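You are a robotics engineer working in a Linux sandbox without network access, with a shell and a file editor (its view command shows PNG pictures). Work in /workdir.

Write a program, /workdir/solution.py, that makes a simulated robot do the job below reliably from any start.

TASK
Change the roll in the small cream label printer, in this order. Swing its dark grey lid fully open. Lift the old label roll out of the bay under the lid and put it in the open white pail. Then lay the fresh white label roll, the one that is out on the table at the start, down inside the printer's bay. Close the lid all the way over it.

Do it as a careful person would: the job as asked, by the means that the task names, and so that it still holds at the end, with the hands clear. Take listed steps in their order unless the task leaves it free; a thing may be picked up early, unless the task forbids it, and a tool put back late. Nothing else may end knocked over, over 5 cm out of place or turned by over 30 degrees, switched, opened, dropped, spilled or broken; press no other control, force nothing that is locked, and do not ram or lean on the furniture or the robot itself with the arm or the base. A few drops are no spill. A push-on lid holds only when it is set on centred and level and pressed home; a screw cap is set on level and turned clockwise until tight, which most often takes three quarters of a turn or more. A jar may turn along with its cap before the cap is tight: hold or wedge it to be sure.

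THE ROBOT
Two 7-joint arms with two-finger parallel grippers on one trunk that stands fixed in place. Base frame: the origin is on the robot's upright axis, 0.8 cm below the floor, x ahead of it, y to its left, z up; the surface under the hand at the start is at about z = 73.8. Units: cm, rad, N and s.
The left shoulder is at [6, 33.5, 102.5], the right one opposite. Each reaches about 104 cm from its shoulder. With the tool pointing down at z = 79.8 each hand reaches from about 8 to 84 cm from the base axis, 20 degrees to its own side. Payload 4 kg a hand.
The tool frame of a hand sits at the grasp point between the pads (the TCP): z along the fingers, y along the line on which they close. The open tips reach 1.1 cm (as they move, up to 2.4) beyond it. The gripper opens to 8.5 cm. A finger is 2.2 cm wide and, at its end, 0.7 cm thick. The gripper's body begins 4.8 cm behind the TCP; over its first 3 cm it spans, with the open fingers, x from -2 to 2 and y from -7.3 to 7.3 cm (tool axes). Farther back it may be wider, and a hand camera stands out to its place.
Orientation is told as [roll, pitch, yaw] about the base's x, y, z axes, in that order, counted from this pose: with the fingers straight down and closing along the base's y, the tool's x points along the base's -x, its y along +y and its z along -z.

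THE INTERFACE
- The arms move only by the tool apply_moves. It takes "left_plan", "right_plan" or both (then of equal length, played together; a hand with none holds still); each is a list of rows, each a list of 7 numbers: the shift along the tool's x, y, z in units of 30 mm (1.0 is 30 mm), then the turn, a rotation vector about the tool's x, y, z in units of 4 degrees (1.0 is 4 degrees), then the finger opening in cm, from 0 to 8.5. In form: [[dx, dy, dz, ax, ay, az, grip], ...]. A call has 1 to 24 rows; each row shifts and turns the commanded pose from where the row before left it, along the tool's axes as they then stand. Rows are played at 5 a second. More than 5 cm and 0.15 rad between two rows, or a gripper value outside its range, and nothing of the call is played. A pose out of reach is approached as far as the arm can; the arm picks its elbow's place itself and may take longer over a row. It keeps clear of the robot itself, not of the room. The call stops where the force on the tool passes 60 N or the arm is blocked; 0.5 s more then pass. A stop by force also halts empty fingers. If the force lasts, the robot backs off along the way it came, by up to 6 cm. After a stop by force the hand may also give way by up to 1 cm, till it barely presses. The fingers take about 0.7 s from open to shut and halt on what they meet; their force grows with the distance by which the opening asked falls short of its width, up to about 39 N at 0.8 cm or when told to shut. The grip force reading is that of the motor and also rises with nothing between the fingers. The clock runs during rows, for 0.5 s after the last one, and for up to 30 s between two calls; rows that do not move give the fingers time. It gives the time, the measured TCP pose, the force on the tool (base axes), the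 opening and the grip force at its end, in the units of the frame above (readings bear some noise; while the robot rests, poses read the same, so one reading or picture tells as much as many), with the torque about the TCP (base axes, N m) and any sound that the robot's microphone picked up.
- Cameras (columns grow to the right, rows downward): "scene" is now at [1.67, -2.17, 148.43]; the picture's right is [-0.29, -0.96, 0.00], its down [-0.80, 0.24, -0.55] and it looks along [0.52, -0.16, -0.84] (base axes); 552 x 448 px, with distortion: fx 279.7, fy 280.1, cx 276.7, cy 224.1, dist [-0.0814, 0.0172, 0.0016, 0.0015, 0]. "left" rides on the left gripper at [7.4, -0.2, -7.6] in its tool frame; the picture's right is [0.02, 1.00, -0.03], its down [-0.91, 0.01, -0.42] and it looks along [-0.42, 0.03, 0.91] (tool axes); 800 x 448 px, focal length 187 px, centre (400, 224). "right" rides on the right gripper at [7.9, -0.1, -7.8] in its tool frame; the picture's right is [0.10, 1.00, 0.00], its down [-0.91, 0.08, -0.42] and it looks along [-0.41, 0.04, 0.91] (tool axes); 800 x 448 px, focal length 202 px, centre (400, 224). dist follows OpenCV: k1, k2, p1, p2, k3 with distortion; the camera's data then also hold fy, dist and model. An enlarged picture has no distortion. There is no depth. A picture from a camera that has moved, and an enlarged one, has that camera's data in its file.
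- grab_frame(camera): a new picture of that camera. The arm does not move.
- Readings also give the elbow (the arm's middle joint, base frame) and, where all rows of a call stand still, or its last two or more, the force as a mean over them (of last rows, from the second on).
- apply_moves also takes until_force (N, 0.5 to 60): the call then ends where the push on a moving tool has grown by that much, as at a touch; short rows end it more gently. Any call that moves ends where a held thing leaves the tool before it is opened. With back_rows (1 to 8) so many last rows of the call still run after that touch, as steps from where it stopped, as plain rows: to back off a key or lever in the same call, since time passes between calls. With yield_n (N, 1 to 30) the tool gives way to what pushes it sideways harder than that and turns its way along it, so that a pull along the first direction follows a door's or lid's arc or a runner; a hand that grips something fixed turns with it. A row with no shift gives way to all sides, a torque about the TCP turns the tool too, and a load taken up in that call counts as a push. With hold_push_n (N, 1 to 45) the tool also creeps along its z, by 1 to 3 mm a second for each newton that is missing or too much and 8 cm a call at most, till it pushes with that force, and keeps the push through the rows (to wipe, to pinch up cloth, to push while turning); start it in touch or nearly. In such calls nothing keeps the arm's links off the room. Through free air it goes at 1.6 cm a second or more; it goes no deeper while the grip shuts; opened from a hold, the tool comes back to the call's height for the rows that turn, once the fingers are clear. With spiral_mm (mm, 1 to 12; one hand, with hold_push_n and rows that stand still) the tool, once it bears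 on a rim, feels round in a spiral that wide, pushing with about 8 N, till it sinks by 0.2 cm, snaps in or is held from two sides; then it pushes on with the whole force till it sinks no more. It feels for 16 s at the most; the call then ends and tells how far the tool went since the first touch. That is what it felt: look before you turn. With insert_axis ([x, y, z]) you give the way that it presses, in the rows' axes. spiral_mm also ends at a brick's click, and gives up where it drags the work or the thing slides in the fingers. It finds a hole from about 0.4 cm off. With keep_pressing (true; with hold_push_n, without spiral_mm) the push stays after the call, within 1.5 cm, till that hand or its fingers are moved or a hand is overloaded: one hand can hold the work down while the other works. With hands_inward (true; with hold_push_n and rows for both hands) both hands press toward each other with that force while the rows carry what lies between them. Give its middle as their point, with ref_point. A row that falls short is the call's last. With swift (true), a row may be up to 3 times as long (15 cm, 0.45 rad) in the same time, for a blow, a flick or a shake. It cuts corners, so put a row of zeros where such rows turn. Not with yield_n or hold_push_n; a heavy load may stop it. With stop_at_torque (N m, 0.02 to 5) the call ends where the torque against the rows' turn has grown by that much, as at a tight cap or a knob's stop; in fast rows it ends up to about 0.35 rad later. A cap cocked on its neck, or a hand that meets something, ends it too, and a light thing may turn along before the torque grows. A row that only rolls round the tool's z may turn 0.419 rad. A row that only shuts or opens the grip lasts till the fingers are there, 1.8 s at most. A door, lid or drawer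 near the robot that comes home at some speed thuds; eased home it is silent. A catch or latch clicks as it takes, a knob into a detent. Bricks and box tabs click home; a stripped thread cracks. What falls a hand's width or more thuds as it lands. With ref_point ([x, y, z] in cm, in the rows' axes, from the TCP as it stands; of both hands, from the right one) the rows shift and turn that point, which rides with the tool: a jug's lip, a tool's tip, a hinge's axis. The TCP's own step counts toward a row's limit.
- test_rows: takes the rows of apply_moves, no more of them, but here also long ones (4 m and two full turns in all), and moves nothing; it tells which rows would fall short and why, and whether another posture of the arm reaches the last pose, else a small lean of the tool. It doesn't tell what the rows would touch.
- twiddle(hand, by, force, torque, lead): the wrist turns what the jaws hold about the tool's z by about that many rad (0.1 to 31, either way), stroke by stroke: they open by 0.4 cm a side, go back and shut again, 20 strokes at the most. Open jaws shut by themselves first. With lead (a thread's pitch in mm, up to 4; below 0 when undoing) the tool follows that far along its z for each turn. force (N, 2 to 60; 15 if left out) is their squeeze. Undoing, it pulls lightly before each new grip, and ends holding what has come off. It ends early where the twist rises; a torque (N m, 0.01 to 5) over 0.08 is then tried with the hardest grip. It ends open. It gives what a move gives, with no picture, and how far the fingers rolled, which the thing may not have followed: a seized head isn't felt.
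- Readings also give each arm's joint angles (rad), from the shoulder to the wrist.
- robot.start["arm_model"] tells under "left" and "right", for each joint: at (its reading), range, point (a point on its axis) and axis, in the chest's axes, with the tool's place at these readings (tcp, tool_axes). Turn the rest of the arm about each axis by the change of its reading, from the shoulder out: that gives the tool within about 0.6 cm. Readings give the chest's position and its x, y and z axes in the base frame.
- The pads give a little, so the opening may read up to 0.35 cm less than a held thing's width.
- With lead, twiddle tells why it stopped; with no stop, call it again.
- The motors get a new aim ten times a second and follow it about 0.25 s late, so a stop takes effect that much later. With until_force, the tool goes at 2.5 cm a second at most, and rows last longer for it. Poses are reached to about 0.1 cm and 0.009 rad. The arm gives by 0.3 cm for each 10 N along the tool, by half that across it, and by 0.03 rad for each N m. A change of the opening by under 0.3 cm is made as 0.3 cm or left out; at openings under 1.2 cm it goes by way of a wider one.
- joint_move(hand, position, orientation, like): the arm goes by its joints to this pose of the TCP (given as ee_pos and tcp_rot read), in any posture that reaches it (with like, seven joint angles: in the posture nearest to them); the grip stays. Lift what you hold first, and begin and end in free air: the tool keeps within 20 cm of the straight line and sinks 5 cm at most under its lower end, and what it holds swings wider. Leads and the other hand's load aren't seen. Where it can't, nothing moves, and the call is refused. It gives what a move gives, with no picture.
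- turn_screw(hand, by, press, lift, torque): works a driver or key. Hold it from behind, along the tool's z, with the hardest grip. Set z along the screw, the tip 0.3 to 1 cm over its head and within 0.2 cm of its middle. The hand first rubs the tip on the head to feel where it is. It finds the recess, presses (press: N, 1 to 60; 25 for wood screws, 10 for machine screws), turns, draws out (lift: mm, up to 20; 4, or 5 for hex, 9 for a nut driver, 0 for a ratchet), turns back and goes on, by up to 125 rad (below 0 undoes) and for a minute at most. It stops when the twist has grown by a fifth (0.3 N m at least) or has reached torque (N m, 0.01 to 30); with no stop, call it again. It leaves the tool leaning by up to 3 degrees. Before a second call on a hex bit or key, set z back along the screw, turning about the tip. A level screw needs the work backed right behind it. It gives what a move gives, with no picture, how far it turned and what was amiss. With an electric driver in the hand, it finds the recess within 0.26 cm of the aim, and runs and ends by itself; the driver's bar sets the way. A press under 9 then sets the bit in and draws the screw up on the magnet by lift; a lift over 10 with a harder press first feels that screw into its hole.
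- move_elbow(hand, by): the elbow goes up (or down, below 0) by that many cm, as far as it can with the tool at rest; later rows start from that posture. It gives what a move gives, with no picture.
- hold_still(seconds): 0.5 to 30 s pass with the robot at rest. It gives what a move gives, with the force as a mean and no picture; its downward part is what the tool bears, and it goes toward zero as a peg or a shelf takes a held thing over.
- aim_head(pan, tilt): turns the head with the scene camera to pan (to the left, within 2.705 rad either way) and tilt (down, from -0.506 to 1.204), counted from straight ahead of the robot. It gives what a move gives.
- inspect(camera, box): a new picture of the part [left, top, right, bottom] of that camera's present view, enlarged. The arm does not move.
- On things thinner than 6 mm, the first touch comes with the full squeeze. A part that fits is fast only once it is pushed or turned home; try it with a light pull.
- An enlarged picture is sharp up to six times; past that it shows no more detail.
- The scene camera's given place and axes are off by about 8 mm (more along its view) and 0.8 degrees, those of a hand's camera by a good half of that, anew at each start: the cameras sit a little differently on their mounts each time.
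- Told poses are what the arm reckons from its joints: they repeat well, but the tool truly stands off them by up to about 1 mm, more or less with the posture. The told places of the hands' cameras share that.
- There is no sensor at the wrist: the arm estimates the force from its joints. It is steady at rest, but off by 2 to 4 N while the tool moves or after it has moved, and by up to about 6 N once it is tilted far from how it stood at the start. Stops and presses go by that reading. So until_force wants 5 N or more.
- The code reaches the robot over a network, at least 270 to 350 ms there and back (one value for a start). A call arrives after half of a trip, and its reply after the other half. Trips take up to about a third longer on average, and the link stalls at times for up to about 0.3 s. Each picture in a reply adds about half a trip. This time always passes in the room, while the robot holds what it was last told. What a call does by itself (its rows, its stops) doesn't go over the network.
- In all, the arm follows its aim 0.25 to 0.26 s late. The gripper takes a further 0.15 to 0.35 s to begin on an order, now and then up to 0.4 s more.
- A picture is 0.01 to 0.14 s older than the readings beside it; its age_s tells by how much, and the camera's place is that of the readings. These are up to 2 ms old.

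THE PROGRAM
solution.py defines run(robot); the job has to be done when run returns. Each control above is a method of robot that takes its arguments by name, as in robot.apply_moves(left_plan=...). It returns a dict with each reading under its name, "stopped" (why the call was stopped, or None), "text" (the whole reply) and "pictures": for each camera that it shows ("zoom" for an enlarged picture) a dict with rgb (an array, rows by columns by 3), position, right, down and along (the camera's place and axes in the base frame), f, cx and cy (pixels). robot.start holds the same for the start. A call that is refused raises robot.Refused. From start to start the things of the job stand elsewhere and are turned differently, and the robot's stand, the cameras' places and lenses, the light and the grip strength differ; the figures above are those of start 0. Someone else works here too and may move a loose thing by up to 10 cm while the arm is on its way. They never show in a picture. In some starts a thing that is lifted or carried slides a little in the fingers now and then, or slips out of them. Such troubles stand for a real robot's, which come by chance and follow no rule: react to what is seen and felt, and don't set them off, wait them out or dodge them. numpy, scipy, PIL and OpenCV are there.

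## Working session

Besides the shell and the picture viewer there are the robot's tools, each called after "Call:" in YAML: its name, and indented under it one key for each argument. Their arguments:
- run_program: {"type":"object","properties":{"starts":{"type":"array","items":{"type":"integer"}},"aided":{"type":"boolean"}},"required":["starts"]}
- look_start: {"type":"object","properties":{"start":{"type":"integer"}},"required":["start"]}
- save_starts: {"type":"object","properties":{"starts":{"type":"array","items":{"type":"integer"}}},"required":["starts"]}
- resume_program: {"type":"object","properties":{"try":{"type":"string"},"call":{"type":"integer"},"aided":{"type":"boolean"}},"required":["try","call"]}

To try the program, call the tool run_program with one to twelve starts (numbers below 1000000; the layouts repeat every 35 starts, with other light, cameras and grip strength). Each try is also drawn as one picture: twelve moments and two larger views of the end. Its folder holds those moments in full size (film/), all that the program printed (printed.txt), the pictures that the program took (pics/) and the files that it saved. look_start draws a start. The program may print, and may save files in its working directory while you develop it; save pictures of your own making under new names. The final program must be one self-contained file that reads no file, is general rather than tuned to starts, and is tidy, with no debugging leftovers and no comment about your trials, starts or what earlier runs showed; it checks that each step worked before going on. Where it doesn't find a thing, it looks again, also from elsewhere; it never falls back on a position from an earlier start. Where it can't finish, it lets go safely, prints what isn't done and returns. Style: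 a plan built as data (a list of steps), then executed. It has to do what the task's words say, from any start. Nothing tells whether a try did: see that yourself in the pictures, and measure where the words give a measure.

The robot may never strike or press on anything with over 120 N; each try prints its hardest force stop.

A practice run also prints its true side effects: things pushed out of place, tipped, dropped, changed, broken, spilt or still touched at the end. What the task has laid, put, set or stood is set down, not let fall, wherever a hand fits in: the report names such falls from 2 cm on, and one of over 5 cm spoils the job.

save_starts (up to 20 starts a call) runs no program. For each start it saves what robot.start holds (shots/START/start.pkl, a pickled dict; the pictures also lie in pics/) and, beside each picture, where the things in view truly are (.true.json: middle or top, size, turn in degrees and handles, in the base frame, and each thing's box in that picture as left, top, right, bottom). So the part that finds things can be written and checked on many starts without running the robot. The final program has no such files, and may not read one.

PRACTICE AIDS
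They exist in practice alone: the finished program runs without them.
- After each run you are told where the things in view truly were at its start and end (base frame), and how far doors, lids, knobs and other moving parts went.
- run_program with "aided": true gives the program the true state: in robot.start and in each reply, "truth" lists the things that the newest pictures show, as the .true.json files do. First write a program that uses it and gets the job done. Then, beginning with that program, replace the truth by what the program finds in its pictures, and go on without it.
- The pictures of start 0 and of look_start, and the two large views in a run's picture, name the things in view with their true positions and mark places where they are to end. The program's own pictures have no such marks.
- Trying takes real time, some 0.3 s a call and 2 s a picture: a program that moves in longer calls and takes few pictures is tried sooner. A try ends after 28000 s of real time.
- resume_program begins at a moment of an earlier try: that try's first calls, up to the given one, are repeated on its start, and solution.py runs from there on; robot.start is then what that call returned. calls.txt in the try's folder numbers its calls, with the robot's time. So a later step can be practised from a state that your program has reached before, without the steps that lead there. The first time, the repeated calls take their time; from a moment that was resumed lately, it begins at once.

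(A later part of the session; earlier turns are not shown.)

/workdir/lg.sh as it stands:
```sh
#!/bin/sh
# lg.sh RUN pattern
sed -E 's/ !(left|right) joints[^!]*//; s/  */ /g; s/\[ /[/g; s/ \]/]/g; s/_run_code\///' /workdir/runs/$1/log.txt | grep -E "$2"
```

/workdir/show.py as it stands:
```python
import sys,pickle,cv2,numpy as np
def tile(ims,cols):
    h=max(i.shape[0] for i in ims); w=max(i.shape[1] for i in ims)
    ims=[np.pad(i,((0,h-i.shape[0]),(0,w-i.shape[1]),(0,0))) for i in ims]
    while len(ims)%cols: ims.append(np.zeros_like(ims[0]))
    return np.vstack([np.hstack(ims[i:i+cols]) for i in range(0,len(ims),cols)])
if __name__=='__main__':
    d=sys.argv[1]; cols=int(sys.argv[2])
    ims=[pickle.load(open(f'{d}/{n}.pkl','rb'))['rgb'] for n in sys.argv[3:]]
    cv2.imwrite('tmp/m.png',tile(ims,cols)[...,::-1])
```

```bash
cd /workdir && cat summ.py; python3 summ.py | cut -c1-200
```

```text
import json,glob,pickle,numpy as np,sys
def truth(s):
    out={}
    for c in ['scene','left','right']:
        for t in json.load(open(f'shots/{s}/pics/000_{c}.true.json'))['things']:
            n=t['name']
            if n=='label roll':
                n='roll%.0f'%t['centre'][0]
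            out.setdefault(n,t)
    return out
if __name__=='__main__':
  for s in range(35):
    T=truth(s); d=pickle.load(open(f'shots/{s}/start.pkl','rb'))
    print(s,d['left_ee_pos'],d['right_ee_pos'],d['chest position'],d['head pan, tilt'], d['pictures']['scene']['position'],d['pictures']['scene']['f'])
    for n,t in T.items():
        print('   ',n,{k:v for k,v in t.items() if k not in('name','box','moves')})
0 [40.65, 21.44, 116.49] [35.4, -12.69, 118.27] [-0.02, -0.01, 102.48] [-0.291, 0.991] [  1.67  -2.17 148.43] 279.7
    printer lid {'centre': [75.7, -0.6, 85.2], 'handles': [[69.9, -0.1, 87.3]], 'axis': [0.09, 1.0, 0.0], 'pivot': [80.5, -1.1, 81.7], 'now': 18.2, 'shut_open': [0.0, 105.0]}
    roll74 {'centre': [74.3, -0.5, 78.5], 'size': [6.9, 6.9, 6.0], 'yaw': -5.0, 'tilt': 90, 'foot_top_z': [74.6, 82.5]}
    small pail {'centre': [35.6, -14.6, 80.3], 'size': [15.7, 15.7, 13.1], 'yaw': -61.0, 'tilt': 0, 'foot_top_z': [73.8, 86.9]}
    roll58 {'centre': [58.3, 17.0, 76.8], 'size': [6.9, 6.9, 6.0], 'yaw': -130.0, 'tilt': 0, 'foot_top_z': [73.8, 79.7]}
1 [36.18, 10.32, 114.61] [34.57, -14.96, 116.65] [-0.01, 0.02, 102.47] [-0.271, 0.888] [  2.38  -2.21 149.27] 313.8
    printer lid {'centre': [80.8, -6.4, 92.7], 'handles': [[74.1, -5.6, 93.8]], 'axis': [0.12, 0.99, 0.0], 'pivot': [86.7, -7.1, 89.9], 'now': 7.9, 'shut_open': [0.0, 105.0]}
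    roll80 {'centre': [79.9, -6.3, 86.3], 'size': [7.6, 7.6, 6.6], 'yaw': -7.0, 'tilt': 90, 'foot_top_z': [82.0, 90.7]}
    small pail {'centre': [35.4, -34.6, 88.3], 'size': [17.3, 17.3, 14.4], 'yaw': -108.0, 'tilt': 0, 'foot_top_z': [81.1, 95.5]}
    roll61 {'centre': [60.9, 18.3, 84.4], 'size': [7.6, 7.6, 6.6], 'yaw': 145.0, 'tilt': 0, 'foot_top_z': [81.1, 87.6]}
    printer switch {'centre': [71.5, -2.3, 90.0], 'axis': [-0.12, -0.99, 0.0], 'pivot': [71.4, -2.3, 89.7], 'now': -12.0, 'shut_open': [-12.0, 12.0]}
2 [44.71, 30.89, 108.03] [43.74, -13.97, 113.51] [-0.01, 0.01, 102.49] [-0.003, 1.051] [ 1.56e+00 -3.00e-02  1.48e+02] 331.5
    printer lid {'centre': [72.0, 9.6, 84.1], 'handles': [[66.0, 9.4, 85.3]], 'axis': [-0.04, 1.0, 0.0], 'pivot': [77.3, 9.8, 81.3], 'now': 10.1, 'shut_open': [0.0, 105.0]}
    roll71 {'centre': [71.1, 9.6, 78.1], 'size': [7.0, 7.0, 6.0], 'yaw': 2.0, 'tilt': 90, 'foot_top_z': [74.1, 82.1]}
    small pail {'centre': [33.0, -13.0, 79.9], 'size': [15.7, 15.7, 13.1], 'yaw': -65.0, 'tilt': 0, 'foot_top_z': [73.3, 86.4]}
    roll58 {'centre': [58.0, 35.9, 76.3], 'size': [7.0, 7.0, 6.0], 'yaw': 142.0, 'tilt': 0, 'foot_top_z': [73.3, 79.3]}
    printer switch {'centre': [63.0, 12.0, 81.4], 'axis': [0.04, -1.0, 0.0], 'pivot': [62.9, 12.0, 81.1], 'now': -12.0, 'shut_open': [-12.0, 12.0]}
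    print key {'centre': [63.1, 6.6, 81.4], 'axis': [0.0, 0.0, -1.0], 'now': -0.0, 'shut_open': [0.0, 0.3]}
    label printer {'centre': [66.5, 9.4, 77.2], 'size': [11.1, 21.3, 7.8], 'yaw': -88.0, 'tilt': 0, 'foot_top_z': [73.3, 81.1]}
3 [41.23, 20.45, 110.78] [35.65, -11.9, 117.41] [-0.0, 0.01, 102.47] [-0.255, 0.845] [  2.66  -2.15 149.62] 301.1
    printer lid {'centre': [78.8, 2.6, 88.1], 'handles': [[72.3, 3.3, 88.3]], 'axis': [0.11, 0.99, 0.0], 'pivot': [84.8, 1.9, 86.2], 'now': -0.0, 'shut_open': [0.0, 105.0]}
    small pail {'centre': [32.1, -36.2, 84.7], 'size': [16.7, 16.7, 14.0], 'yaw': -24.0, 'tilt': 0, 'foot_top_z': [77.7, 91.7]}
    roll37 {'centre': [37.3, 25.5, 80.9], 'size': [7.4, 7.4, 6.4], 'yaw': 103.0, 'tilt': 0, 'foot_top_z': [77.7, 84.0]}
    printer switch {'centre': [70.1, 6.4, 86.3], 'axis': [-0.11, -0.99, 0.0], 'pivot': [70.0, 6.4, 86.0], 'now': -12.0, 'shut_open': [-12.0, 12.0]}
    print key {'centre': [69.4, 0.7, 86.3], 'axis': [0.0, 0.0, -1.0], 'now': -0.0, 'shut_open': [0.0, 0.3]}
4 [34.34, 15.37, 116.94] [35.25, -13.14, 119.53] [0.0, 0.01, 102.48] [-0.316, 0.902] [  2.19  -2.54 149.15] 290.5
    printer lid {'centre': [72.8, -1.7, 88.9], 'handles': [[66.2, -0.9, 89.1]], 'axis': [0.11, 0.99, 0.0], 'pivot': [78.9, -2.3, 86.9], 'now': -0.0, 'shut_open': [0.0, 105.0]}
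    small pail {'centre': [31.8, -29.1, 85.4], 'size': [17.0, 17.0, 14.2], 'yaw': -27.0, 'tilt': 0, 'foot_top_z': [78.3, 92.5]}
    roll29 {'centre': [28.6, 16.1, 81.5], 'size': [7.5, 7.5, 6.5], 'yaw': 85.0, 'tilt': 0, 'foot_top_z': [78.3, 84.7]}
    print key {'centre': [63.3, -3.5, 87.0], 'axis': [0.0, 0.0, -1.0], 'now': -0.0, 'shut_open': [0.0, 0.3]}
    printer switch {'centre': [64.0, 2.3, 87.0], 'axis': [-0.11, -0.99, 0.0], 'pivot': [63.9, 2.3, 86.7], 'now': -12.0, 'shut_open': [-12.0, 12.0]}
5 [37.28, 26.93, 114.1] [36.9, -7.43, 114.6] [0.0, 0.01, 102.48] [0.501, 1.098] [  0.37   3.26 147.67] 247.5
    printer lid {'centre': [72.4, 17.0, 80.3], 'handles': [[66.6, 16.4, 81.7]], 'axis': [-0.1, 0.99, 0.0], 'pivot': [77.3, 17.5, 77.6], 'now': 11.5, 'shut_open': [0.0, 105.0]}
    roll71 {'centre': [71.4, 16.9, 74.5], 'size': [6.6, 6.6, 5.7], 'yaw': 6.0, 'tilt': 90, 'foot_top_z': [70.7, 78.3]}
    small pail {'centre': [40.5, -0.2, 76.2], 'size': [15.0, 15.0, 12.6], 'yaw': -17.0, 'tilt': 0, 'foot_top_z': [69.9, 82.5]}
    roll47 {'centre': [46.9, 40.2, 72.8], 'size': [6.6, 6.6, 5.7], 'yaw': 123.0, 'tilt': 0, 'foot_top_z': [69.9, 75.6]}
6 [47.39, 26.7, 109.02] [35.83, -11.31, 115.31] [-0.01, -0.01, 102.49] [-0.178, 0.78] [  3.15  -1.58 150.19] 291.7
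    printer lid {'centre': [80.9, 6.3, 82.6], 'handles': [[75.4, 6.4, 84.8]], 'axis': [0.03, 1.0, 0.0], 'pivot': [85.5, 6.1, 79.1], 'now': 20.2, 'shut_open': [0.0, 105.0]}
    roll80 {'centre': [79.5, 6.3, 76.0], 'size': [6.7, 6.7, 5.8], 'yaw': -2.0, 'tilt': 90, 'foot_top_z': [72.1, 79.8]}
    small pail {'centre': [46.7, -14.7, 77.7], 'size': [15.1, 15.1, 12.7], 'yaw': 130.0, 'tilt': 0, 'foot_top_z': [71.4, 84.0]}
    roll64 {'centre': [64.5, 26.7, 74.2], 'size': [6.7, 6.7, 5.8], 'yaw': -67.0, 'tilt': 0, 'foot_top_z': [71.4, 77.1]}
    printer switch {'centre': [71.9, 9.1, 79.2], 'axis': [-0.03, -1.0, 0.0], 'pivot': [71.8, 9.1, 78.9], 'now': -12.0, 'shut_open': [-12.0, 12.0]}
    print key {'centre': [71.6, 3.9, 79.2], 'axis': [0.0, 0.0, -1.0], 'now': -0.0, 'shut_open': [0.0, 0.3]}
7 [43.58, 32.46, 112.68] [45.12, -8.9, 110.47] [0.02, -0.01, 102.49] [-0.12, 0.991] [  1.95  -0.91 148.45] 267.4
    printer lid {'centre': [74.8, 16.8, 80.6], 'handles': [[68.8, 16.1, 80.8]], 'axis': [-0.1, 0.99, 0.0], 'pivot': [80.3, 17.3, 78.9], 'now': -0.0, 'shut_open': [0.0, 105.0]}
    small pail {'centre': [44.2, -18.0, 77.5], 'size': [15.3, 15.3, 12.7], 'yaw': 39.0, 'tilt': 0, 'foot_top_z': [71.1, 83.9]}
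    roll60 {'centre': [60.4, 37.1, 74.0], 'size': [6.7, 6.7, 5.8], 'yaw': 147.0, 'tilt': 0, 'foot_top_z': [71.1, 76.9]}
    printer switch {'centre': [66.3, 18.5, 79.0], 'axis': [0.1, -0.99, 0.0], 'pivot': [66.2, 18.5, 78.7], 'now': -12.0, 'shut_open': [-12.0, 12.0]}
    print key {'centre': [66.8, 13.3, 79.0], 'axis': [0.0, 0.0, -1.0], 'now': -0.0, 'shut_open': [0.0, 0.3]}
8 [34.23, 15.52, 120.4] [34.78, -14.31, 119.86] [0.01, 0.01, 102.48] [-0.284, 0.939] [  2.03  -2.23 148.84] 245.8
    printer lid {'centre': [76.1, -0.2, 91.9], 'handles': [[69.7, 0.5, 93.8]], 'axis': [0.11, 0.99, 0.0], 'pivot': [81.5, -0.8, 88.5], 'now': 14.5, 'shut_open': [0.0, 105.0]}
    roll75 {'centre': [74.8, 0.0, 85.0], 'size': [7.5, 7.5, 6.5], 'yaw': -6.0, 'tilt': 90, 'foot_top_z': [80.7, 89.3]}
    small pail {'centre': [35.1, -38.4, 87.0], 'size': [17.0, 17.0, 14.2], 'yaw': 73.0, 'tilt': 0, 'foot_top_z': [79.9, 94.0]}
    roll55 {'centre': [54.8, 15.8, 83.1], 'size': [7.5, 7.5, 6.5], 'yaw': -128.0, 'tilt': 0, 'foot_top_z': [79.9, 86.3]}
9 [40.04, 22.76, 114.54] [34.27, -15.55, 122.69] [0.0, 0.01, 102.49] [-0.272, 0.853] [  2.58  -2.28 149.56] 303.3
    printer lid {'centre': [76.8, 5.5, 93.1], 'handles': [[70.2, 6.0, 94.9]], 'axis': [0.08, 1.0, 0.0], 'pivot': [82.4, 5.0, 89.7], 'now': 13.3, 'shut_open': [0.0, 105.0]}
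    roll76 {'centre': [75.6, 5.6, 86.2], 'size': [7.7, 7.7, 6.6], 'yaw': -4.0, 'tilt': 90, 'foot_top_z': [81.8, 90.6]}
    small pail {'centre': [28.2, -43.2, 88.1], 'size': [17.4, 17.4, 14.5], 'yaw': -175.0, 'tilt': 0, 'foot_top_z': [80.9, 95.4]}
    roll36 {'centre': [35.6, 29.3, 84.2], 'size': [7.7, 7.7, 6.6], 'yaw': -154.0, 'tilt': 0, 'foot_top_z': [80.9, 87.5]}
    printer switch {'centre': [67.0, 9.2, 89.8], 'axis': [-0.08, -1.0, 0.0], 'pivot': [66.9, 9.2, 89.5], 'now': -12.0, 'shut_open': [-12.0, 12.0]}
    print key {'centre': [66.5, 3.3, 89.8], 'axis': [0.0, 0.0, -1.0], 'now': -0.0, 'shut_open': [0.0, 0.3]}
10 [35.64, 12.04, 115.08] [34.75, -14.32, 121.49] [0.01, -0.0, 102.49] [-0.298, 0.955] [  1.9   -2.31 148.72] 264.9
    printer lid {'centre': [77.8, -1.8, 92.3], 'handles': [[71.0, -1.1, 92.5]], 'axis': [0.11, 0.99, 0.0], 'pivot': [84.1, -2.5, 90.3], 'now': -0.0, 'shut_open': [0.0, 105.0]}
    small pail {'centre': [37.7, -50.0, 88.7], 'size': [17.4, 17.4, 14.6], 'yaw': -8.0, 'tilt': 0, 'foot_top_z': [81.4, 96.0]}
    roll45 {'centre': [45.1, 20.1, 84.7], 'size': [7.7, 7.7, 6.6], 'yaw': -39.0, 'tilt': 0, 'foot_top_z': [81.4, 88.0]}
    printer switch {'centre': [68.7, 2.2, 90.4], 'axis': [-0.11, -0.99, 0.0], 'pivot': [68.6, 2.2, 90.1], 'now': -12.0, 'shut_open': [-12.0, 12.0]}
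    print key {'centre': [68.0, -3.8, 90.4], 'axis': [0.0, 0.0, -1.0], 'now': -0.0, 'shut_open': [0.0, 0.3]}
11 [37.33, 26.82, 117.83] [35.57, -12.24, 118.02] [-0.01, -0.0, 102.5] [-0.183, 0.82] [  2.94  -1.58 149.85] 241.6
    printer lid {'centre': [77.9, 11.9, 92.1], 'handles': [[71.1, 11.9, 92.3]], 'axis': [0.0, 1.0, 0.0], 'pivot': [84.2, 11.9, 90.1], 'now': -0.0, 'shut_open': [0.0, 105.0]}
    small pail {'centre': [33.5, -34.8, 88.5], 'size': [17.4, 17.4, 14.5], 'yaw': -65.0, 'tilt': 0, 'foot_top_z': [81.2, 95.8]}
    roll44 {'centre': [43.5, 37.9, 84.6], 'size': [7.7, 7.7, 6.6], 'yaw': -176.0, 'tilt': 0, 'foot_top_z': [81.3, 87.9]}
    printer switch {'centre': [68.5, 14.9, 90.2], 'axis': [0.0, -1.0, 0.0], 'pivot': [68.5, 14.9, 89.9], 'now': -12.0, 'shut_open': [-12.0, 12.0]}
12 [43.08, 16.05, 109.69] [41.95, -18.8, 107.46] [0.01, 0.01, 102.47] [-0.15, 0.796] [  3.11  -1.32 150.04] 309.6
    printer lid {'centre': [79.4, 4.1, 80.1], 'handles': [[73.5, 4.2, 81.3]], 'axis': [0.02, 1.0, 0.0], 'pivot': [84.5, 4.0, 77.5], 'now': 9.7, 'shut_open': [0.0, 105.0]}
    roll78 {'centre': [78.5, 4.1, 74.4], 'size': [6.7, 6.7, 5.8], 'yaw': -1.0, 'tilt': 90, 'foot_top_z': [70.6, 78.2]}
    small pail {'centre': [40.9, -39.4, 76.1], 'size': [15.1, 15.1, 12.6], 'yaw': -31.0, 'tilt': 0, 'foot_top_z': [69.8, 82.4]}
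    roll43 {'centre': [42.8, 30.4, 72.7], 'size': [6.7, 6.7, 5.8], 'yaw': 20.0, 'tilt': 0, 'foot_top_z': [69.8, 75.5]}
    printer switch {'centre': [70.8, 6.9, 77.6], 'axis': [-0.02, -1.0, 0.0], 'pivot': [70.8, 6.9, 77.3], 'now': -12.0, 'shut_open': [-12.0, 12.0]}
    print key {'centre': [70.7, 1.7, 77.6], 'axis': [0.0, 0.0, -1.0], 'now': -0.0, 'shut_open': [0.0, 0.3]}
13 [35.63, 11.95, 120.89] [40.77, -21.27, 116.24] [-0.02, 0.01, 102.49] [-0.305, 0.96] [  1.85  -2.35 148.69] 315.9
    printer lid {'centre': [75.7, 0.1, 92.4], 'handles': [[69.4, 0.3, 94.5]], 'axis': [0.03, 1.0, 0.0], 'pivot': [81.1, 0.0, 88.8], 'now': 16.4, 'shut_open': [0.0, 105.0]}
    roll74 {'centre': [74.4, 0.2, 85.3], 'size': [7.6, 7.6, 6.5], 'yaw': -2.0, 'tilt': 90, 'foot_top_z': [81.0, 89.6]}
    small pail {'centre': [34.2, -29.6, 87.2], 'size': [17.1, 17.1, 14.3], 'yaw': -146.0, 'tilt': 0, 'foot_top_z': [80.1, 94.4]}
    roll42 {'centre': [42.1, 18.7, 83.4], 'size': [7.6, 7.6, 6.5], 'yaw': -164.0, 'tilt': 0, 'foot_top_z': [80.1, 86.6]}
    print key {'centre': [65.5, -2.5, 88.9], 'axis': [0.0, 0.0, -1.0], 'now': -0.0, 'shut_open': [0.0, 0.3]}
    printer switch {'centre': [65.8, 3.4, 88.9], 'axis': [-0.03, -1.0, 0.0], 'pivot': [65.7, 3.4, 88.6], 'now': -12.0, 'shut_open': [-12.0, 12.0]}
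14 [40.59, 21.52, 114.9] [36.22, -10.08, 114.84] [0.02, -0.03, 102.49] [-0.187, 1.007] [  1.76  -1.39 148.33] 264.9
    printer lid {'centre': [71.4, 9.1, 92.1], 'handles': [[64.6, 8.7, 92.3]], 'axis': [-0.04, 1.0, 0.0], 'pivot': [77.6, 9.3, 90.1], 'now': -0.0, 'shut_open': [0.0, 105.0]}
    small pail {'centre': [33.6, -7.5, 88.6], 'size': [17.3, 17.3, 14.4], 'yaw': 170.0, 'tilt': 0, 'foot_top_z': [81.3, 95.8]}
    roll54 {'centre': [54.4, 22.2, 84.6], 'size': [7.6, 7.6, 6.6], 'yaw': 78.0, 'tilt': 0, 'foot_top_z': [81.3, 87.9]}
    printer switch {'centre': [61.9, 11.6, 90.2], 'axis': [0.04, -1.0, 0.0], 'pivot': [61.8, 11.6, 89.9], 'now': -12.0, 'shut_open': [-12.0, 12.0]}
    print key {'centre': [62.1, 5.7, 90.3], 'axis': [0.0, 0.0, -1.0], 'now': -0.0, 'shut_open': [0.0, 0.3]}
    label printer {'centre': [65.8, 8.8, 85.6], 'size': [12.2, 23.4, 8.6], 'yaw': -87.0, 'tilt': 0, 'foot_top_z': [81.3, 89.9]}
15 [42.07, 18.6, 111.67] [43.55, -14.64, 111.45] [-0.01, 0.01, 102.5] [0.026, 0.85] [  2.91   0.22 149.58] 294.4
    printer lid {'centre': [78.6, 4.2, 79.4], 'handles': [[72.7, 4.3, 79.6]], 'axis': [0.03, 1.0, 0.0], 'pivot': [84.0, 4.0, 77.7], 'now': -0.0, 'shut_open': [0.0, 105.0]}
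    small pail {'centre': [40.3, -25.3, 76.3], 'size': [15.0, 15.0, 12.6], 'yaw': 103.0, 'tilt': 0, 'foot_top_z': [70.0, 82.6]}
    roll46 {'centre': [46.4, 21.0, 72.9], 'size': [6.6, 6.6, 5.7], 'yaw': 46.0, 'tilt': 0, 'foot_top_z': [70.0, 75.8]}
16 [39.02, 24.33, 111.24] [35.3, -13.04, 115.34] [-0.01, -0.0, 102.48] [-0.262, 1.087] [  1.05  -1.78 147.76] 289.3
    printer lid {'centre': [69.9, 12.6, 82.6], 'handles': [[63.8, 11.9, 82.8]], 'axis': [-0.12, 0.99, 0.0], 'pivot': [75.5, 13.3, 80.9], 'now': -0.0, 'shut_open': [0.0, 105.0]}
    small pail {'centre': [35.0, -36.6, 79.4], 'size': [15.6, 15.6, 13.1], 'yaw': 104.0, 'tilt': 0, 'foot_top_z': [72.9, 86.0]}
    roll36 {'centre': [36.0, 13.6, 75.9], 'size': [6.9, 6.9, 5.9], 'yaw': -166.0, 'tilt': 0, 'foot_top_z': [72.9, 78.8]}
    printer switch {'centre': [61.1, 14.3, 80.9], 'axis': [0.12, -0.99, 0.0], 'pivot': [61.1, 14.3, 80.7], 'now': -12.0, 'shut_open': [-12.0, 12.0]}
    print key {'centre': [61.7, 9.0, 81.0], 'axis': [0.0, 0.0, -1.0], 'now': -0.0, 'shut_open': [0.0, 0.3]}
    label printer {'centre': [64.9, 12.0, 76.8], 'size': [11.0, 21.2, 7.8], 'yaw': -83.0, 'tilt': 0, 'foot_top_z': [72.9, 80.7]}
17 [41.18, 20.46, 111.6] [35.61, -12.12, 117.16] [-0.0, -0.01, 102.48] [-0.161, 0.981] [  1.97  -1.22 148.53] 297.2
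    printer lid {'centre': [71.4, 1.0, 83.6], 'handles': [[65.6, 1.2, 85.5]], 'axis': [0.02, 1.0, 0.0], 'pivot': [76.3, 0.9, 80.3], 'now': 16.2, 'shut_open': [0.0, 105.0]}
    roll70 {'centre': [70.2, 1.1, 77.1], 'size': [6.8, 6.8, 5.9], 'yaw': -1.0, 'tilt': 90, 'foot_top_z': [73.2, 81.1]}
    small pail {'centre': [31.2, -20.2, 78.9], 'size': [15.5, 15.5, 12.9], 'yaw': -106.0, 'tilt': 0, 'foot_top_z': [72.4, 85.4]}
    roll62 {'centre': [62.2, 13.1, 75.4], 'size': [6.8, 6.8, 5.9], 'yaw': -166.0, 'tilt': 0, 'foot_top_z': [72.4, 78.3]}
< truncated lines 126-128 >
...-5.0000e-02 -3.5700e+00  1.4751e+02] 253.7
    printer lid {'centre': [71.6, 2.1, 89.5], 'handles': [[65.0, 2.4, 89.7]], 'axis': [0.04, 1.0, 0.0], 'pivot': [77.6, 1.8, 87.6], 'now': -0.0, 'shut_open': [0.0, 105.0]}
    small pail {'centre': [32.0, -46.8, 86.1], 'size': [16.8, 16.8, 14.0], 'yaw': -42.0, 'tilt': 0, 'foot_top_z': [79.0, 93.1]}
    roll43 {'centre': [43.2, 12.4, 82.2], 'size': [7.4, 7.4, 6.4], 'yaw': 144.0, 'tilt': 0, 'foot_top_z': [79.1, 85.4]}
    printer switch {'centre': [62.6, 5.4, 87.7], 'axis': [-0.04, -1.0, 0.0], 'pivot': [62.5, 5.4, 87.4], 'now': -12.0, 'shut_open': [-12.0, 12.0]}
    print key {'centre': [62.3, -0.4, 87.7], 'axis': [0.0, 0.0, -1.0], 'now': -0.0, 'shut_open': [0.0, 0.3]}
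    label printer {'centre': [66.1, 2.3, 83.2], 'size': [11.8, 22.7, 8.3], 'yaw': -93.0, 'tilt': 0, 'foot_top_z': [79.1, 87.4]}
19 [42.06, 18.69, 111.68] [40.73, -21.37, 109.13] [-0.01, 0.0, 102.49] [-0.258, 0.757] [  3.13  -2.3  150.4 ] 328.9
    printer lid {'centre': [80.0, 0.2, 81.7], 'handles': [[74.1, 0.7, 82.7]], 'axis': [0.1, 1.0, 0.0], 'pivot': [85.2, -0.3, 79.3], 'now': 7.2, 'shut_open': [0.0, 105.0]}
    roll79 {'centre': [79.2, 0.2, 76.2], 'size': [6.7, 6.7, 5.8], 'yaw': -5.0, 'tilt': 90, 'foot_top_z': [72.4, 80.1]}
    small pail {'centre': [44.6, -31.4, 77.9], 'size': [15.2, 15.2, 12.7], 'yaw': 165.0, 'tilt': 0, 'foot_top_z': [71.6, 84.3]}
    roll53 {'centre': [53.0, 12.6, 74.5], 'size': [6.7, 6.7, 5.8], 'yaw': -140.0, 'tilt': 0, 'foot_top_z': [71.6, 77.4]}
20 [33.75, 16.7, 121.29] [42.92, -16.63, 111.97] [-0.01, 0.0, 102.46] [-0.401, 1.04] [  1.07  -2.83 148.08] 296.4
    printer lid {'centre': [74.2, -0.2, 90.4], 'handles': [[67.8, 0.1, 91.8]], 'axis': [0.04, 1.0, 0.0], 'pivot': [79.8, -0.4, 87.4], 'now': 10.8, 'shut_open': [0.0, 105.0]}
    roll73 {'centre': [73.2, -0.1, 83.9], 'size': [7.4, 7.4, 6.4], 'yaw': -2.0, 'tilt': 90, 'foot_top_z': [79.7, 88.2]}
    small pail {'centre': [30.4, -24.2, 85.8], 'size': [16.7, 16.7, 14.0], 'yaw': -178.0, 'tilt': 0, 'foot_top_z': [78.9, 92.8]}
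    roll31 {'centre': [31.0, 12.0, 82.0], 'size': [7.4, 7.4, 6.4], 'yaw': -90.0, 'tilt': 0, 'foot_top_z': [78.9, 85.2]}
    print key {'centre': [64.5, -2.6, 87.5], 'axis': [0.0, 0.0, -1.0], 'now': -0.0, 'shut_open': [0.0, 0.3]}
    printer switch {'centre': [64.8, 3.1, 87.5], 'axis': [-0.04, -1.0, 0.0], 'pivot': [64.7, 3.1, 87.2], 'now': -12.0, 'shut_open': [-12.0, 12.0]}
    label printer {'centre': [68.3, 0.1, 83.0], 'size': [11.8, 22.6, 8.3], 'yaw': -92.0, 'tilt': 0, 'foot_top_z': [78.9, 87.2]}
21 [34.08, 15.87, 121.15] [34.29, -15.47, 118.34] [0.01, -0.01, 102.48] [-0.337, 0.866] [  2.34  -2.78 149.45] 281.5
    printer lid {'centre': [77.0, 0.3, 92.7], 'handles': [[70.6, 0.9, 94.8]], 'axis': [0.09, 1.0, 0.0], 'pivot': [82.4, -0.2, 89.0], 'now': 16.7, 'shut_open': [0.0, 105.0]}
    roll76 {'centre': [75.6, 0.4, 85.5], 'size': [7.6, 7.6, 6.6], 'yaw': -5.0, 'tilt': 90, 'foot_top_z': [81.1, 89.8]}
    small pail {'centre': [31.5, -50.8, 87.4], 'size': [17.3, 17.3, 14.4], 'yaw': 94.0, 'tilt': 0, 'foot_top_z': [80.2, 94.6]}
    roll55 {'centre': [55.3, 27.6, 83.5], 'size': [7.6, 7.6, 6.6], 'yaw': -64.0, 'tilt': 0, 'foot_top_z': [80.2, 86.8]}
22 [43.94, 13.56, 113.79] [43.02, -16.17, 113.81] [0.0, -0.01, 102.47] [-0.255, 0.902] [  2.32  -2.06 149.15] 233.5
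    printer lid {'centre': [75.5, -3.8, 91.1], 'handles': [[68.9, -3.0, 91.3]], 'axis': [0.11, 0.99, 0.0], 'pivot': [81.7, -4.5, 89.2], 'now': -0.0, 'shut_open': [0.0, 105.0]}
    small pail {'centre': [33.6, -22.5, 87.6], 'size': [17.0, 17.0, 14.2], 'yaw': 49.0, 'tilt': 0, 'foot_top_z': [80.5, 94.7]}
    roll56 {'centre': [55.9, 22.2, 83.7], 'size': [7.5, 7.5, 6.5], 'yaw': -1.0, 'tilt': 0, 'foot_top_z': [80.5, 87.0]}
    print key {'centre': [66.0, -5.7, 89.3], 'axis': [0.0, 0.0, -1.0], 'now': -0.0, 'shut_open': [0.0, 0.3]}
    printer switch {'centre': [66.7, 0.2, 89.3], 'axis': [-0.11, -0.99, 0.0], 'pivot': [66.6, 0.2, 89.0], 'now': -12.0, 'shut_open': [-12.0, 12.0]}
    label printer {'centre': [70.1, -3.2, 84.7], 'size': [12.0, 23.1, 8.5], 'yaw': -96.0, 'tilt': 0, 'foot_top_z': [80.5, 89.0]}
23 [48.95, 30.78, 109.54] [43.85, -13.61, 111.71] [0.01, 0.01, 102.48] [-0.098, 0.941] [  2.3   -0.77 148.83] 326.2
    printer lid {'centre': [79.1, 4.8, 82.1], 'handles': [[73.3, 4.9, 83.6]], 'axis': [0.01, 1.0, 0.0], 'pivot': [84.1, 4.8, 79.2], 'now': 12.8, 'shut_open': [0.0, 105.0]}
    roll78 {'centre': [78.1, 4.8, 76.0], 'size': [6.8, 6.8, 5.8], 'yaw': 0.0, 'tilt': 90, 'foot_top_z': [72.2, 79.9]}
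    small pail {'centre': [45.3, -21.0, 77.8], 'size': [15.3, 15.3, 12.8], 'yaw': -130.0, 'tilt': 0, 'foot_top_z': [71.4, 84.2]}
    roll55 {'centre': [54.7, 37.2, 74.3], 'size': [6.8, 6.8, 5.8], 'yaw': 172.0, 'tilt': 0, 'foot_top_z': [71.4, 77.2]}
    printer switch {'centre': [70.3, 7.5, 79.3], 'axis': [-0.01, -1.0, 0.0], 'pivot': [70.3, 7.5, 79.0], 'now': -12.0, 'shut_open': [-12.0, 12.0]}
    print key {'centre': [70.2, 2.3, 79.3], 'axis': [0.0, 0.0, -1.0], 'now': -0.0, 'shut_open': [0.0, 0.3]}
24 [41.58, 19.68, 110.37] [42.8, -16.84, 107.0] [0.02, -0.01, 102.48] [-0.068, 0.969] [  2.13  -0.53 148.62] 316.2
    printer lid {'centre': [73.3, 1.1, 81.9], 'handles': [[67.2, 1.5, 82.8]], 'axis': [0.07, 1.0, 0.0], 'pivot': [78.6, 0.7, 79.5], 'now': 6.7, 'shut_open': [0.0, 105.0]}
    roll72 {'centre': [72.5, 1.1, 76.3], 'size': [6.9, 6.9, 5.9], 'yaw': -4.0, 'tilt': 90, 'foot_top_z': [72.4, 80.2]}
    small pail {'centre': [36.3, -15.8, 78.1], 'size': [15.6, 15.6, 13.0], 'yaw': -135.0, 'tilt': 0, 'foot_top_z': [71.6, 84.6]}
    roll40 {'centre': [40.4, 18.8, 74.5], 'size': [6.9, 6.9, 5.9], 'yaw': -132.0, 'tilt': 0, 'foot_top_z': [71.6, 77.5]}
    print key {'centre': [64.4, -1.0, 79.6], 'axis': [0.0, 0.0, -1.0], 'now': -0.0, 'shut_open': [0.0, 0.3]}
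    printer switch {'centre': [64.8, 4.3, 79.6], 'axis': [-0.07, -1.0, 0.0], 'pivot': [64.7, 4.3, 79.3], 'now': -12.0, 'shut_open': [-12.0, 12.0]}
    label printer {'centre': [68.0, 1.4, 75.4], 'size': [11.0, 21.0, 7.7], 'yaw': -94.0, 'tilt': 0, 'foot_top_z': [71.6, 79.3]}
25 [35.93, 11.07, 119.15] [35.35, -12.92, 116.11] [-0.0, -0.01, 102.47] [-0.342, 0.805] [  2.66  -2.95 149.98] 280.3
    printer lid {'centre': [74.0, -0.6, 95.4], 'handles': [[67.7, -0.1, 98.0]], 'axis': [0.08, 1.0, 0.0], 'pivot': [79.2, -1.0, 91.3], 'now': 20.7, 'shut_open': [0.0, 105.0]}
    roll72 {'centre': [72.3, -0.5, 87.7], 'size': [7.7, 7.7, 6.6], 'yaw': -5.0, 'tilt': 90, 'foot_top_z': [83.3, 92.1]}
    small pail {'centre': [28.2, -47.8, 89.7], 'size': [17.5, 17.5, 14.6], 'yaw': 135.0, 'tilt': 0, 'foot_top_z': [82.4, 97.0]}
    roll50 {'centre': [50.5, 32.2, 85.7], 'size': [7.7, 7.7, 6.6], 'yaw': 62.0, 'tilt': 0, 'foot_top_z': [82.4, 89.0]}
    print key {'centre': [63.1, -2.7, 91.4], 'axis': [0.0, 0.0, -1.0], 'now': -0.0, 'shut_open': [0.0, 0.3]}
    printer switch {'centre': [63.7, 3.3, 91.4], 'axis': [-0.08, -1.0, 0.0], 'pivot': [63.6, 3.3, 91.1], 'now': -12.0, 'shut_open': [-12.0, 12.0]}
26 [38.64, 24.89, 111.13] [44.28, -12.23, 106.6] [-0.02, -0.0, 102.48] [0.047, 0.862] [  2.83   0.4  149.48] 315.3
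    printer lid {'centre': [75.4, 5.3, 82.0], 'handles': [[69.5, 5.3, 83.2]], 'axis': [0.0, 1.0, 0.0], 'pivot': [80.7, 5.3, 79.4], 'now': 9.2, 'shut_open': [0.0, 105.0]}
    roll74 {'centre': [74.5, 5.3, 76.2], 'size': [6.8, 6.8, 5.9], 'yaw': 0.0, 'tilt': 90, 'foot_top_z': [72.3, 80.1]}
    small pail {'centre': [42.3, -8.2, 78.0], 'size': [15.4, 15.4, 12.9], 'yaw': -104.0, 'tilt': 0, 'foot_top_z': [71.6, 84.4]}
    roll42 {'centre': [41.5, 33.4, 74.5], 'size': [6.8, 6.8, 5.9], 'yaw': 42.0, 'tilt': 0, 'foot_top_z': [71.6, 77.4]}
    print key {'centre': [66.7, 2.7, 79.5], 'axis': [0.0, 0.0, -1.0], 'now': -0.0, 'shut_open': [0.0, 0.3]}
    printer switch {'centre': [66.7, 8.0, 79.5], 'axis': [0.0, -1.0, 0.0], 'pivot': [66.7, 8.0, 79.2], 'now': -12.0, 'shut_open': [-12.0, 12.0]}
    label printer {'centre': [70.1, 5.3, 75.4], 'size': [10.9, 20.8, 7.7], 'yaw': -90.0, 'tilt': 0, 'foot_top_z': [71.6, 79.2]}
27 [39.18, 24.03, 115.91] [44.33, -12.26, 110.21] [0.01, 0.0, 102.48] [-0.026, 0.976] [  2.1   -0.2  148.56] 284.5
    printer lid {'centre': [72.0, 14.8, 83.4], 'handles': [[66.3, 14.5, 85.7]], 'axis': [-0.06, 1.0, 0.0], 'pivot': [76.6, 15.1, 79.7], 'now': 20.2, 'shut_open': [0.0, 105.0]}
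    roll70 {'centre': [70.5, 14.7, 76.5], 'size': [6.9, 6.9, 5.9], 'yaw': 3.0, 'tilt': 90, 'foot_top_z': [72.6, 80.5]}
    small pail {'centre': [32.8, -19.7, 78.3], 'size': [15.6, 15.6, 13.0], 'yaw': 120.0, 'tilt': 0, 'foot_top_z': [71.8, 84.8]}
    roll29 {'centre': [28.7, 24.6, 74.8], 'size': [6.9, 6.9, 5.9], 'yaw': 140.0, 'tilt': 0, 'foot_top_z': [71.8, 77.7]}
    print key {'centre': [62.7, 11.6, 79.8], 'axis': [0.0, 0.0, -1.0], 'now': -0.0, 'shut_open': [0.0, 0.3]}
    printer switch {'centre': [62.4, 16.9, 79.8], 'axis': [0.06, -1.0, 0.0], 'pivot': [62.3, 16.9, 79.6], 'now': -12.0, 'shut_open': [-12.0, 12.0]}
28 [40.51, 21.77, 114.08] [35.35, -12.83, 117.34] [0.01, 0.0, 102.47] [-0.148, 0.81] [  3.05  -1.29 149.93] 237.1
    printer lid {'centre': [76.9, 4.0, 83.7], 'handles': [[71.1, 4.5, 85.5]], 'axis': [0.09, 1.0, 0.0], 'pivot': [81.9, 3.6, 80.5], 'now': 15.6, 'shut_open': [0.0, 105.0]}
    roll76 {'centre': [75.7, 4.1, 77.3], 'size': [6.9, 6.9, 5.9], 'yaw': -5.0, 'tilt': 90, 'foot_top_z': [73.4, 81.2]}
    small pail {'centre': [34.5, -27.2, 79.1], 'size': [15.5, 15.5, 13.0], 'yaw': -139.0, 'tilt': 0, 'foot_top_z': [72.6, 85.6]}
    roll51 {'centre': [50.7, 30.7, 75.6], 'size': [6.9, 6.9, 5.9], 'yaw': -70.0, 'tilt': 0, 'foot_top_z': [72.6, 78.5]}
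29 [43.07, 16.13, 113.71] [41.32, -20.12, 113.97] [0.01, -0.0, 102.47] [0.066, 0.929] [  2.41   0.53 148.93] 325.8
    printer lid {'centre': [76.5, 0.5, 83.2], 'handles': [[70.6, 1.0, 84.8]], 'axis': [0.08, 1.0, 0.0], 'pivot': [81.5, 0.1, 80.1], 'now': 13.9, 'shut_open': [0.0, 105.0]}
    roll75 {'centre': [75.4, 0.6, 76.9], 'size': [6.9, 6.9, 5.9], 'yaw': -5.0, 'tilt': 90, 'foot_top_z': [72.9, 80.8]}
    small pail {'centre': [38.1, -19.4, 78.7], 'size': [15.6, 15.6, 13.0], 'yaw': 65.0, 'tilt': 0, 'foot_top_z': [72.1, 85.2]}
    roll48 {'centre': [48.0, 32.6, 75.1], 'size': [6.9, 6.9, 5.9], 'yaw': 76.0, 'tilt': 0, 'foot_top_z': [72.1, 78.1]}
    printer switch {'centre': [67.7, 3.9, 80.2], 'axis': [-0.08, -1.0, 0.0], 'pivot': [67.7, 3.9, 79.9], 'now': -12.0, 'shut_open': [-12.0, 12.0]}
    print key {'centre': [67.2, -1.4, 80.2], 'axis': [0.0, 0.0, -1.0], 'now': -0.0, 'shut_open': [0.0, 0.3]}
30 [39.88, 22.76, 110.87] [44.44, -11.75, 105.63] [-0.01, -0.01, 102.47] [-0.185, 0.946] [  2.16  -1.45 148.78] 267.9
    printer lid {'centre': [72.9, 5.6, 84.9], 'handles': [[67.1, 5.9, 87.2]], 'axis': [0.06, 1.0, 0.0], 'pivot': [77.7, 5.3, 81.3], 'now': 19.3, 'shut_open': [0.0, 105.0]}
    roll71 {'centre': [71.4, 5.6, 78.1], 'size': [7.0, 7.0, 6.0], 'yaw': -4.0, 'tilt': 90, 'foot_top_z': [74.1, 82.1]}
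    small pail {'centre': [32.7, -35.7, 79.9], 'size': [15.9, 15.9, 13.3], 'yaw': -134.0, 'tilt': 0, 'foot_top_z': [73.2, 86.5]}
    roll50 {'centre': [49.5, 35.1, 76.3], 'size': [7.0, 7.0, 6.0], 'yaw': 129.0, 'tilt': 0, 'foot_top_z': [73.2, 79.3]}
    print key {'centre': [63.2, 3.4, 81.4], 'axis': [0.0, 0.0, -1.0], 'now': -0.0, 'shut_open': [0.0, 0.3]}
    printer switch {'centre': [63.6, 8.9, 81.4], 'axis': [-0.06, -1.0, 0.0], 'pivot': [63.5, 8.9, 81.1], 'now': -12.0, 'shut_open': [-12.0, 12.0]}
    label printer {'centre': [66.9, 5.9, 77.2], 'size': [11.2, 21.5, 7.9], 'yaw': -94.0, 'tilt': 0, 'foot_top_z': [73.2, 81.1]}
31 [40.74, 21.34, 113.65] [42.18, -18.28, 111.8] [0.01, -0.01, 102.47] [-0.22, 0.918] [  2.29  -1.76 149.01] 276.3
    printer lid {'centre': [79.3, 4.6, 81.4], 'handles': [[73.5, 5.1, 82.8]], 'axis': [0.08, 1.0, 0.0], 'pivot': [84.4, 4.2, 78.6], 'now': 11.9, 'shut_open': [0.0, 105.0]}
    roll78 {'centre': [78.3, 4.7, 75.4], 'size': [6.8, 6.8, 5.8], 'yaw': -4.0, 'tilt': 90, 'foot_top_z': [71.5, 79.3]}
    small pail {'centre': [43.0, -33.3, 77.2], 'size': [15.4, 15.4, 12.8], 'yaw': 63.0, 'tilt': 0, 'foot_top_z': [70.7, 83.6]}
    roll51 {'centre': [51.0, 19.8, 73.7], 'size': [6.8, 6.8, 5.8], 'yaw': -148.0, 'tilt': 0, 'foot_top_z': [70.7, 76.6]}
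32 [41.39, 19.85, 113.39] [43.83, -13.87, 113.37] [0.01, -0.01, 102.47] [-0.239, 0.96] [  1.99  -1.84 148.69] 306.4
    printer lid {'centre': [76.6, 13.5, 90.6], 'handles': [[69.9, 12.8, 90.9]], 'axis': [-0.11, 0.99, 0.0], 'pivot': [82.7, 14.2, 88.7], 'now': -0.0, 'shut_open': [0.0, 105.0]}
    small pail {'centre': [42.8, -21.8, 87.1], 'size': [17.1, 17.1, 14.3], 'yaw': -118.0, 'tilt': 0, 'foot_top_z': [80.0, 94.3]}
    roll33 {'centre': [33.0, 18.0, 83.2], 'size': [7.6, 7.6, 6.5], 'yaw': 54.0, 'tilt': 0, 'foot_top_z': [80.0, 86.5]}
    printer switch {'centre': [67.0, 15.4, 88.8], 'axis': [0.11, -0.99, 0.0], 'pivot': [67.0, 15.4, 88.5], 'now': -12.0, 'shut_open': [-12.0, 12.0]}
    print key {'centre': [67.6, 9.6, 88.8], 'axis': [0.0, 0.0, -1.0], 'now': -0.0, 'shut_open': [0.0, 0.3]}
    label printer {'centre': [71.1, 12.9, 84.2], 'size': [12.1, 23.2, 8.5], 'yaw': -84.0, 'tilt': 0, 'foot_top_z': [80.0, 88.5]}
33 [40.36, 22.07, 114.38] [43.29, -15.48, 109.45] [-0.0, -0.01, 102.49] [-0.258, 0.846] [  2.64  -2.17 149.61] 252.0
    printer lid {'centre': [71.4, 7.0, 81.2], 'handles': [[65.6, 6.7, 82.7]], 'axis': [-0.06, 1.0, 0.0], 'pivot': [76.4, 7.3, 78.3], 'now': 12.4, 'shut_open': [0.0, 105.0]}
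    roll70 {'centre': [70.4, 6.9, 75.2], 'size': [6.8, 6.8, 5.8], 'yaw': 3.0, 'tilt': 90, 'foot_top_z': [71.3, 79.0]}
    small pail {'centre': [39.3, -36.0, 76.9], 'size': [15.3, 15.3, 12.8], 'yaw': 168.0, 'tilt': 0, 'foot_top_z': [70.5, 83.3]}
    roll38 {'centre': [37.5, 21.1, 73.4], 'size': [6.8, 6.8, 5.8], 'yaw': -106.0, 'tilt': 0, 'foot_top_z': [70.5, 76.3]}
    print key {'centre': [62.7, 3.9, 78.4], 'axis': [0.0, 0.0, -1.0], 'now': -0.0, 'shut_open': [0.0, 0.3]}
    printer switch {'centre': [62.4, 9.1, 78.4], 'axis': [0.06, -1.0, 0.0], 'pivot': [62.4, 9.1, 78.1], 'now': -12.0, 'shut_open': [-12.0, 12.0]}
34 [35.24, 13.07, 121.77] [35.66, -11.95, 117.92] [0.01, 0.01, 102.48] [-0.225, 0.752] [  3.22  -2.01 150.45] 243.3
    printer lid {'centre': [75.3, 6.4, 92.4], 'handles': [[68.7, 6.5, 93.8]], 'axis': [0.01, 1.0, 0.0], 'pivot': [81.1, 6.4, 89.4], 'now': 9.9, 'shut_open': [0.0, 105.0]}
    roll74 {'centre': [74.3, 6.4, 85.9], 'size': [7.6, 7.6, 6.6], 'yaw': -1.0, 'tilt': 90, 'foot_top_z': [81.5, 90.3]}
    small pail {'centre': [35.4, -37.3, 87.9], 'size': [17.3, 17.3, 14.4], 'yaw': 63.0, 'tilt': 0, 'foot_top_z': [80.6, 95.1]}
    roll41 {'centre': [41.4, 30.8, 83.9], 'size': [7.6, 7.6, 6.6], 'yaw': -54.0, 'tilt': 0, 'foot_top_z': [80.6, 87.2]}
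    print key {'centre': [65.4, 3.5, 89.5], 'axis': [0.0, 0.0, -1.0], 'now': -0.0, 'shut_open': [0.0, 0.3]}
    printer switch {'centre': [65.5, 9.5, 89.5], 'axis': [-0.01, -1.0, 0.0], 'pivot': [65.5, 9.5, 89.2], 'now': -12.0, 'shut_open': [-12.0, 12.0]}
```

```bash
cd /workdir && cat tmp/ld.py vs.py; ./lg.sh 011_start15 'V .*seen_in' | cut -c1-190; python3 vs.py 3 0.6 011_start15:37,38,39,40,41,45
```

```text
import sys,pickle,glob,time; sys.path[:0]=['.','src','tmp']
from a_see import *
from show import tile
from t2 import draw
np.set_printoptions(precision=2,suppress=True,linewidth=200)
def load(f):
    d=pickle.load(open(f,'rb')); v=View(dict(d['pic'],rgb=cv2.imdecode(d['pic']['rgb'],1)),d['camera'],d['errors'],[Box(*b) for b in d['screens']])
    return d,v,Thing(dict(printer=PRINTER,roll=ROLL,pail=PAIL)[d['kind']],*d['thing'])
def each(pat,kind,who=''):
    for f in sorted(glob.glob(f'runs/{pat}/v*.pkl')):
        d=pickle.load(open(f,'rb'))
        if d['kind']==kind and who in d['who']: yield (f[5:-4],*load(f))
import sys,cv2
from show import tile
# vs.py cols scale run:n,n ...
ims=[]
for a in sys.argv[3:]:
    r,ns=a.split(':')
    ims+=[cv2.imread(f'runs/{r}/v{int(n):03d}.jpg') for n in ns.split(',')]
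f=float(sys.argv[2]); cv2.imwrite('tmp/m.png',cv2.resize(tile(ims,int(sys.argv[1])),None,fx=f,fy=f,interpolation=cv2.INTER_AREA))
260 V 37 old_roll_is_in_pail/seen_in/sight right roll sup 0.62 [39.2 -25.3 76.5] yaw 193.7 s 0.932 p 90.0 err [-1.16 0.03 2.8] -173.0 90
265 V 39 old_roll_is_in_pail/seen_in/sight right roll sup 0.72 [39. -25.5 75.4] yaw 99.4 s 0.932 p 90.0 err [-1.37 -0.24 1.75] -173.0 90
278 V 45 old_roll_is_in_pail/seen_in/sight right roll sup 0.72 [39. -25.5 75.3] yaw 99.5 s 0.932 p 90.0 err [-1.42 -0.23 1.6] -173.0 90
361 V 54 fresh_roll_is_in_bay/seen_in/sight left roll sup 0.93 [78.1 4.1 75.1] yaw 88.3 s 0.932 p 90.0 err [-0.14 0.01 0.47] -2.0 90
```

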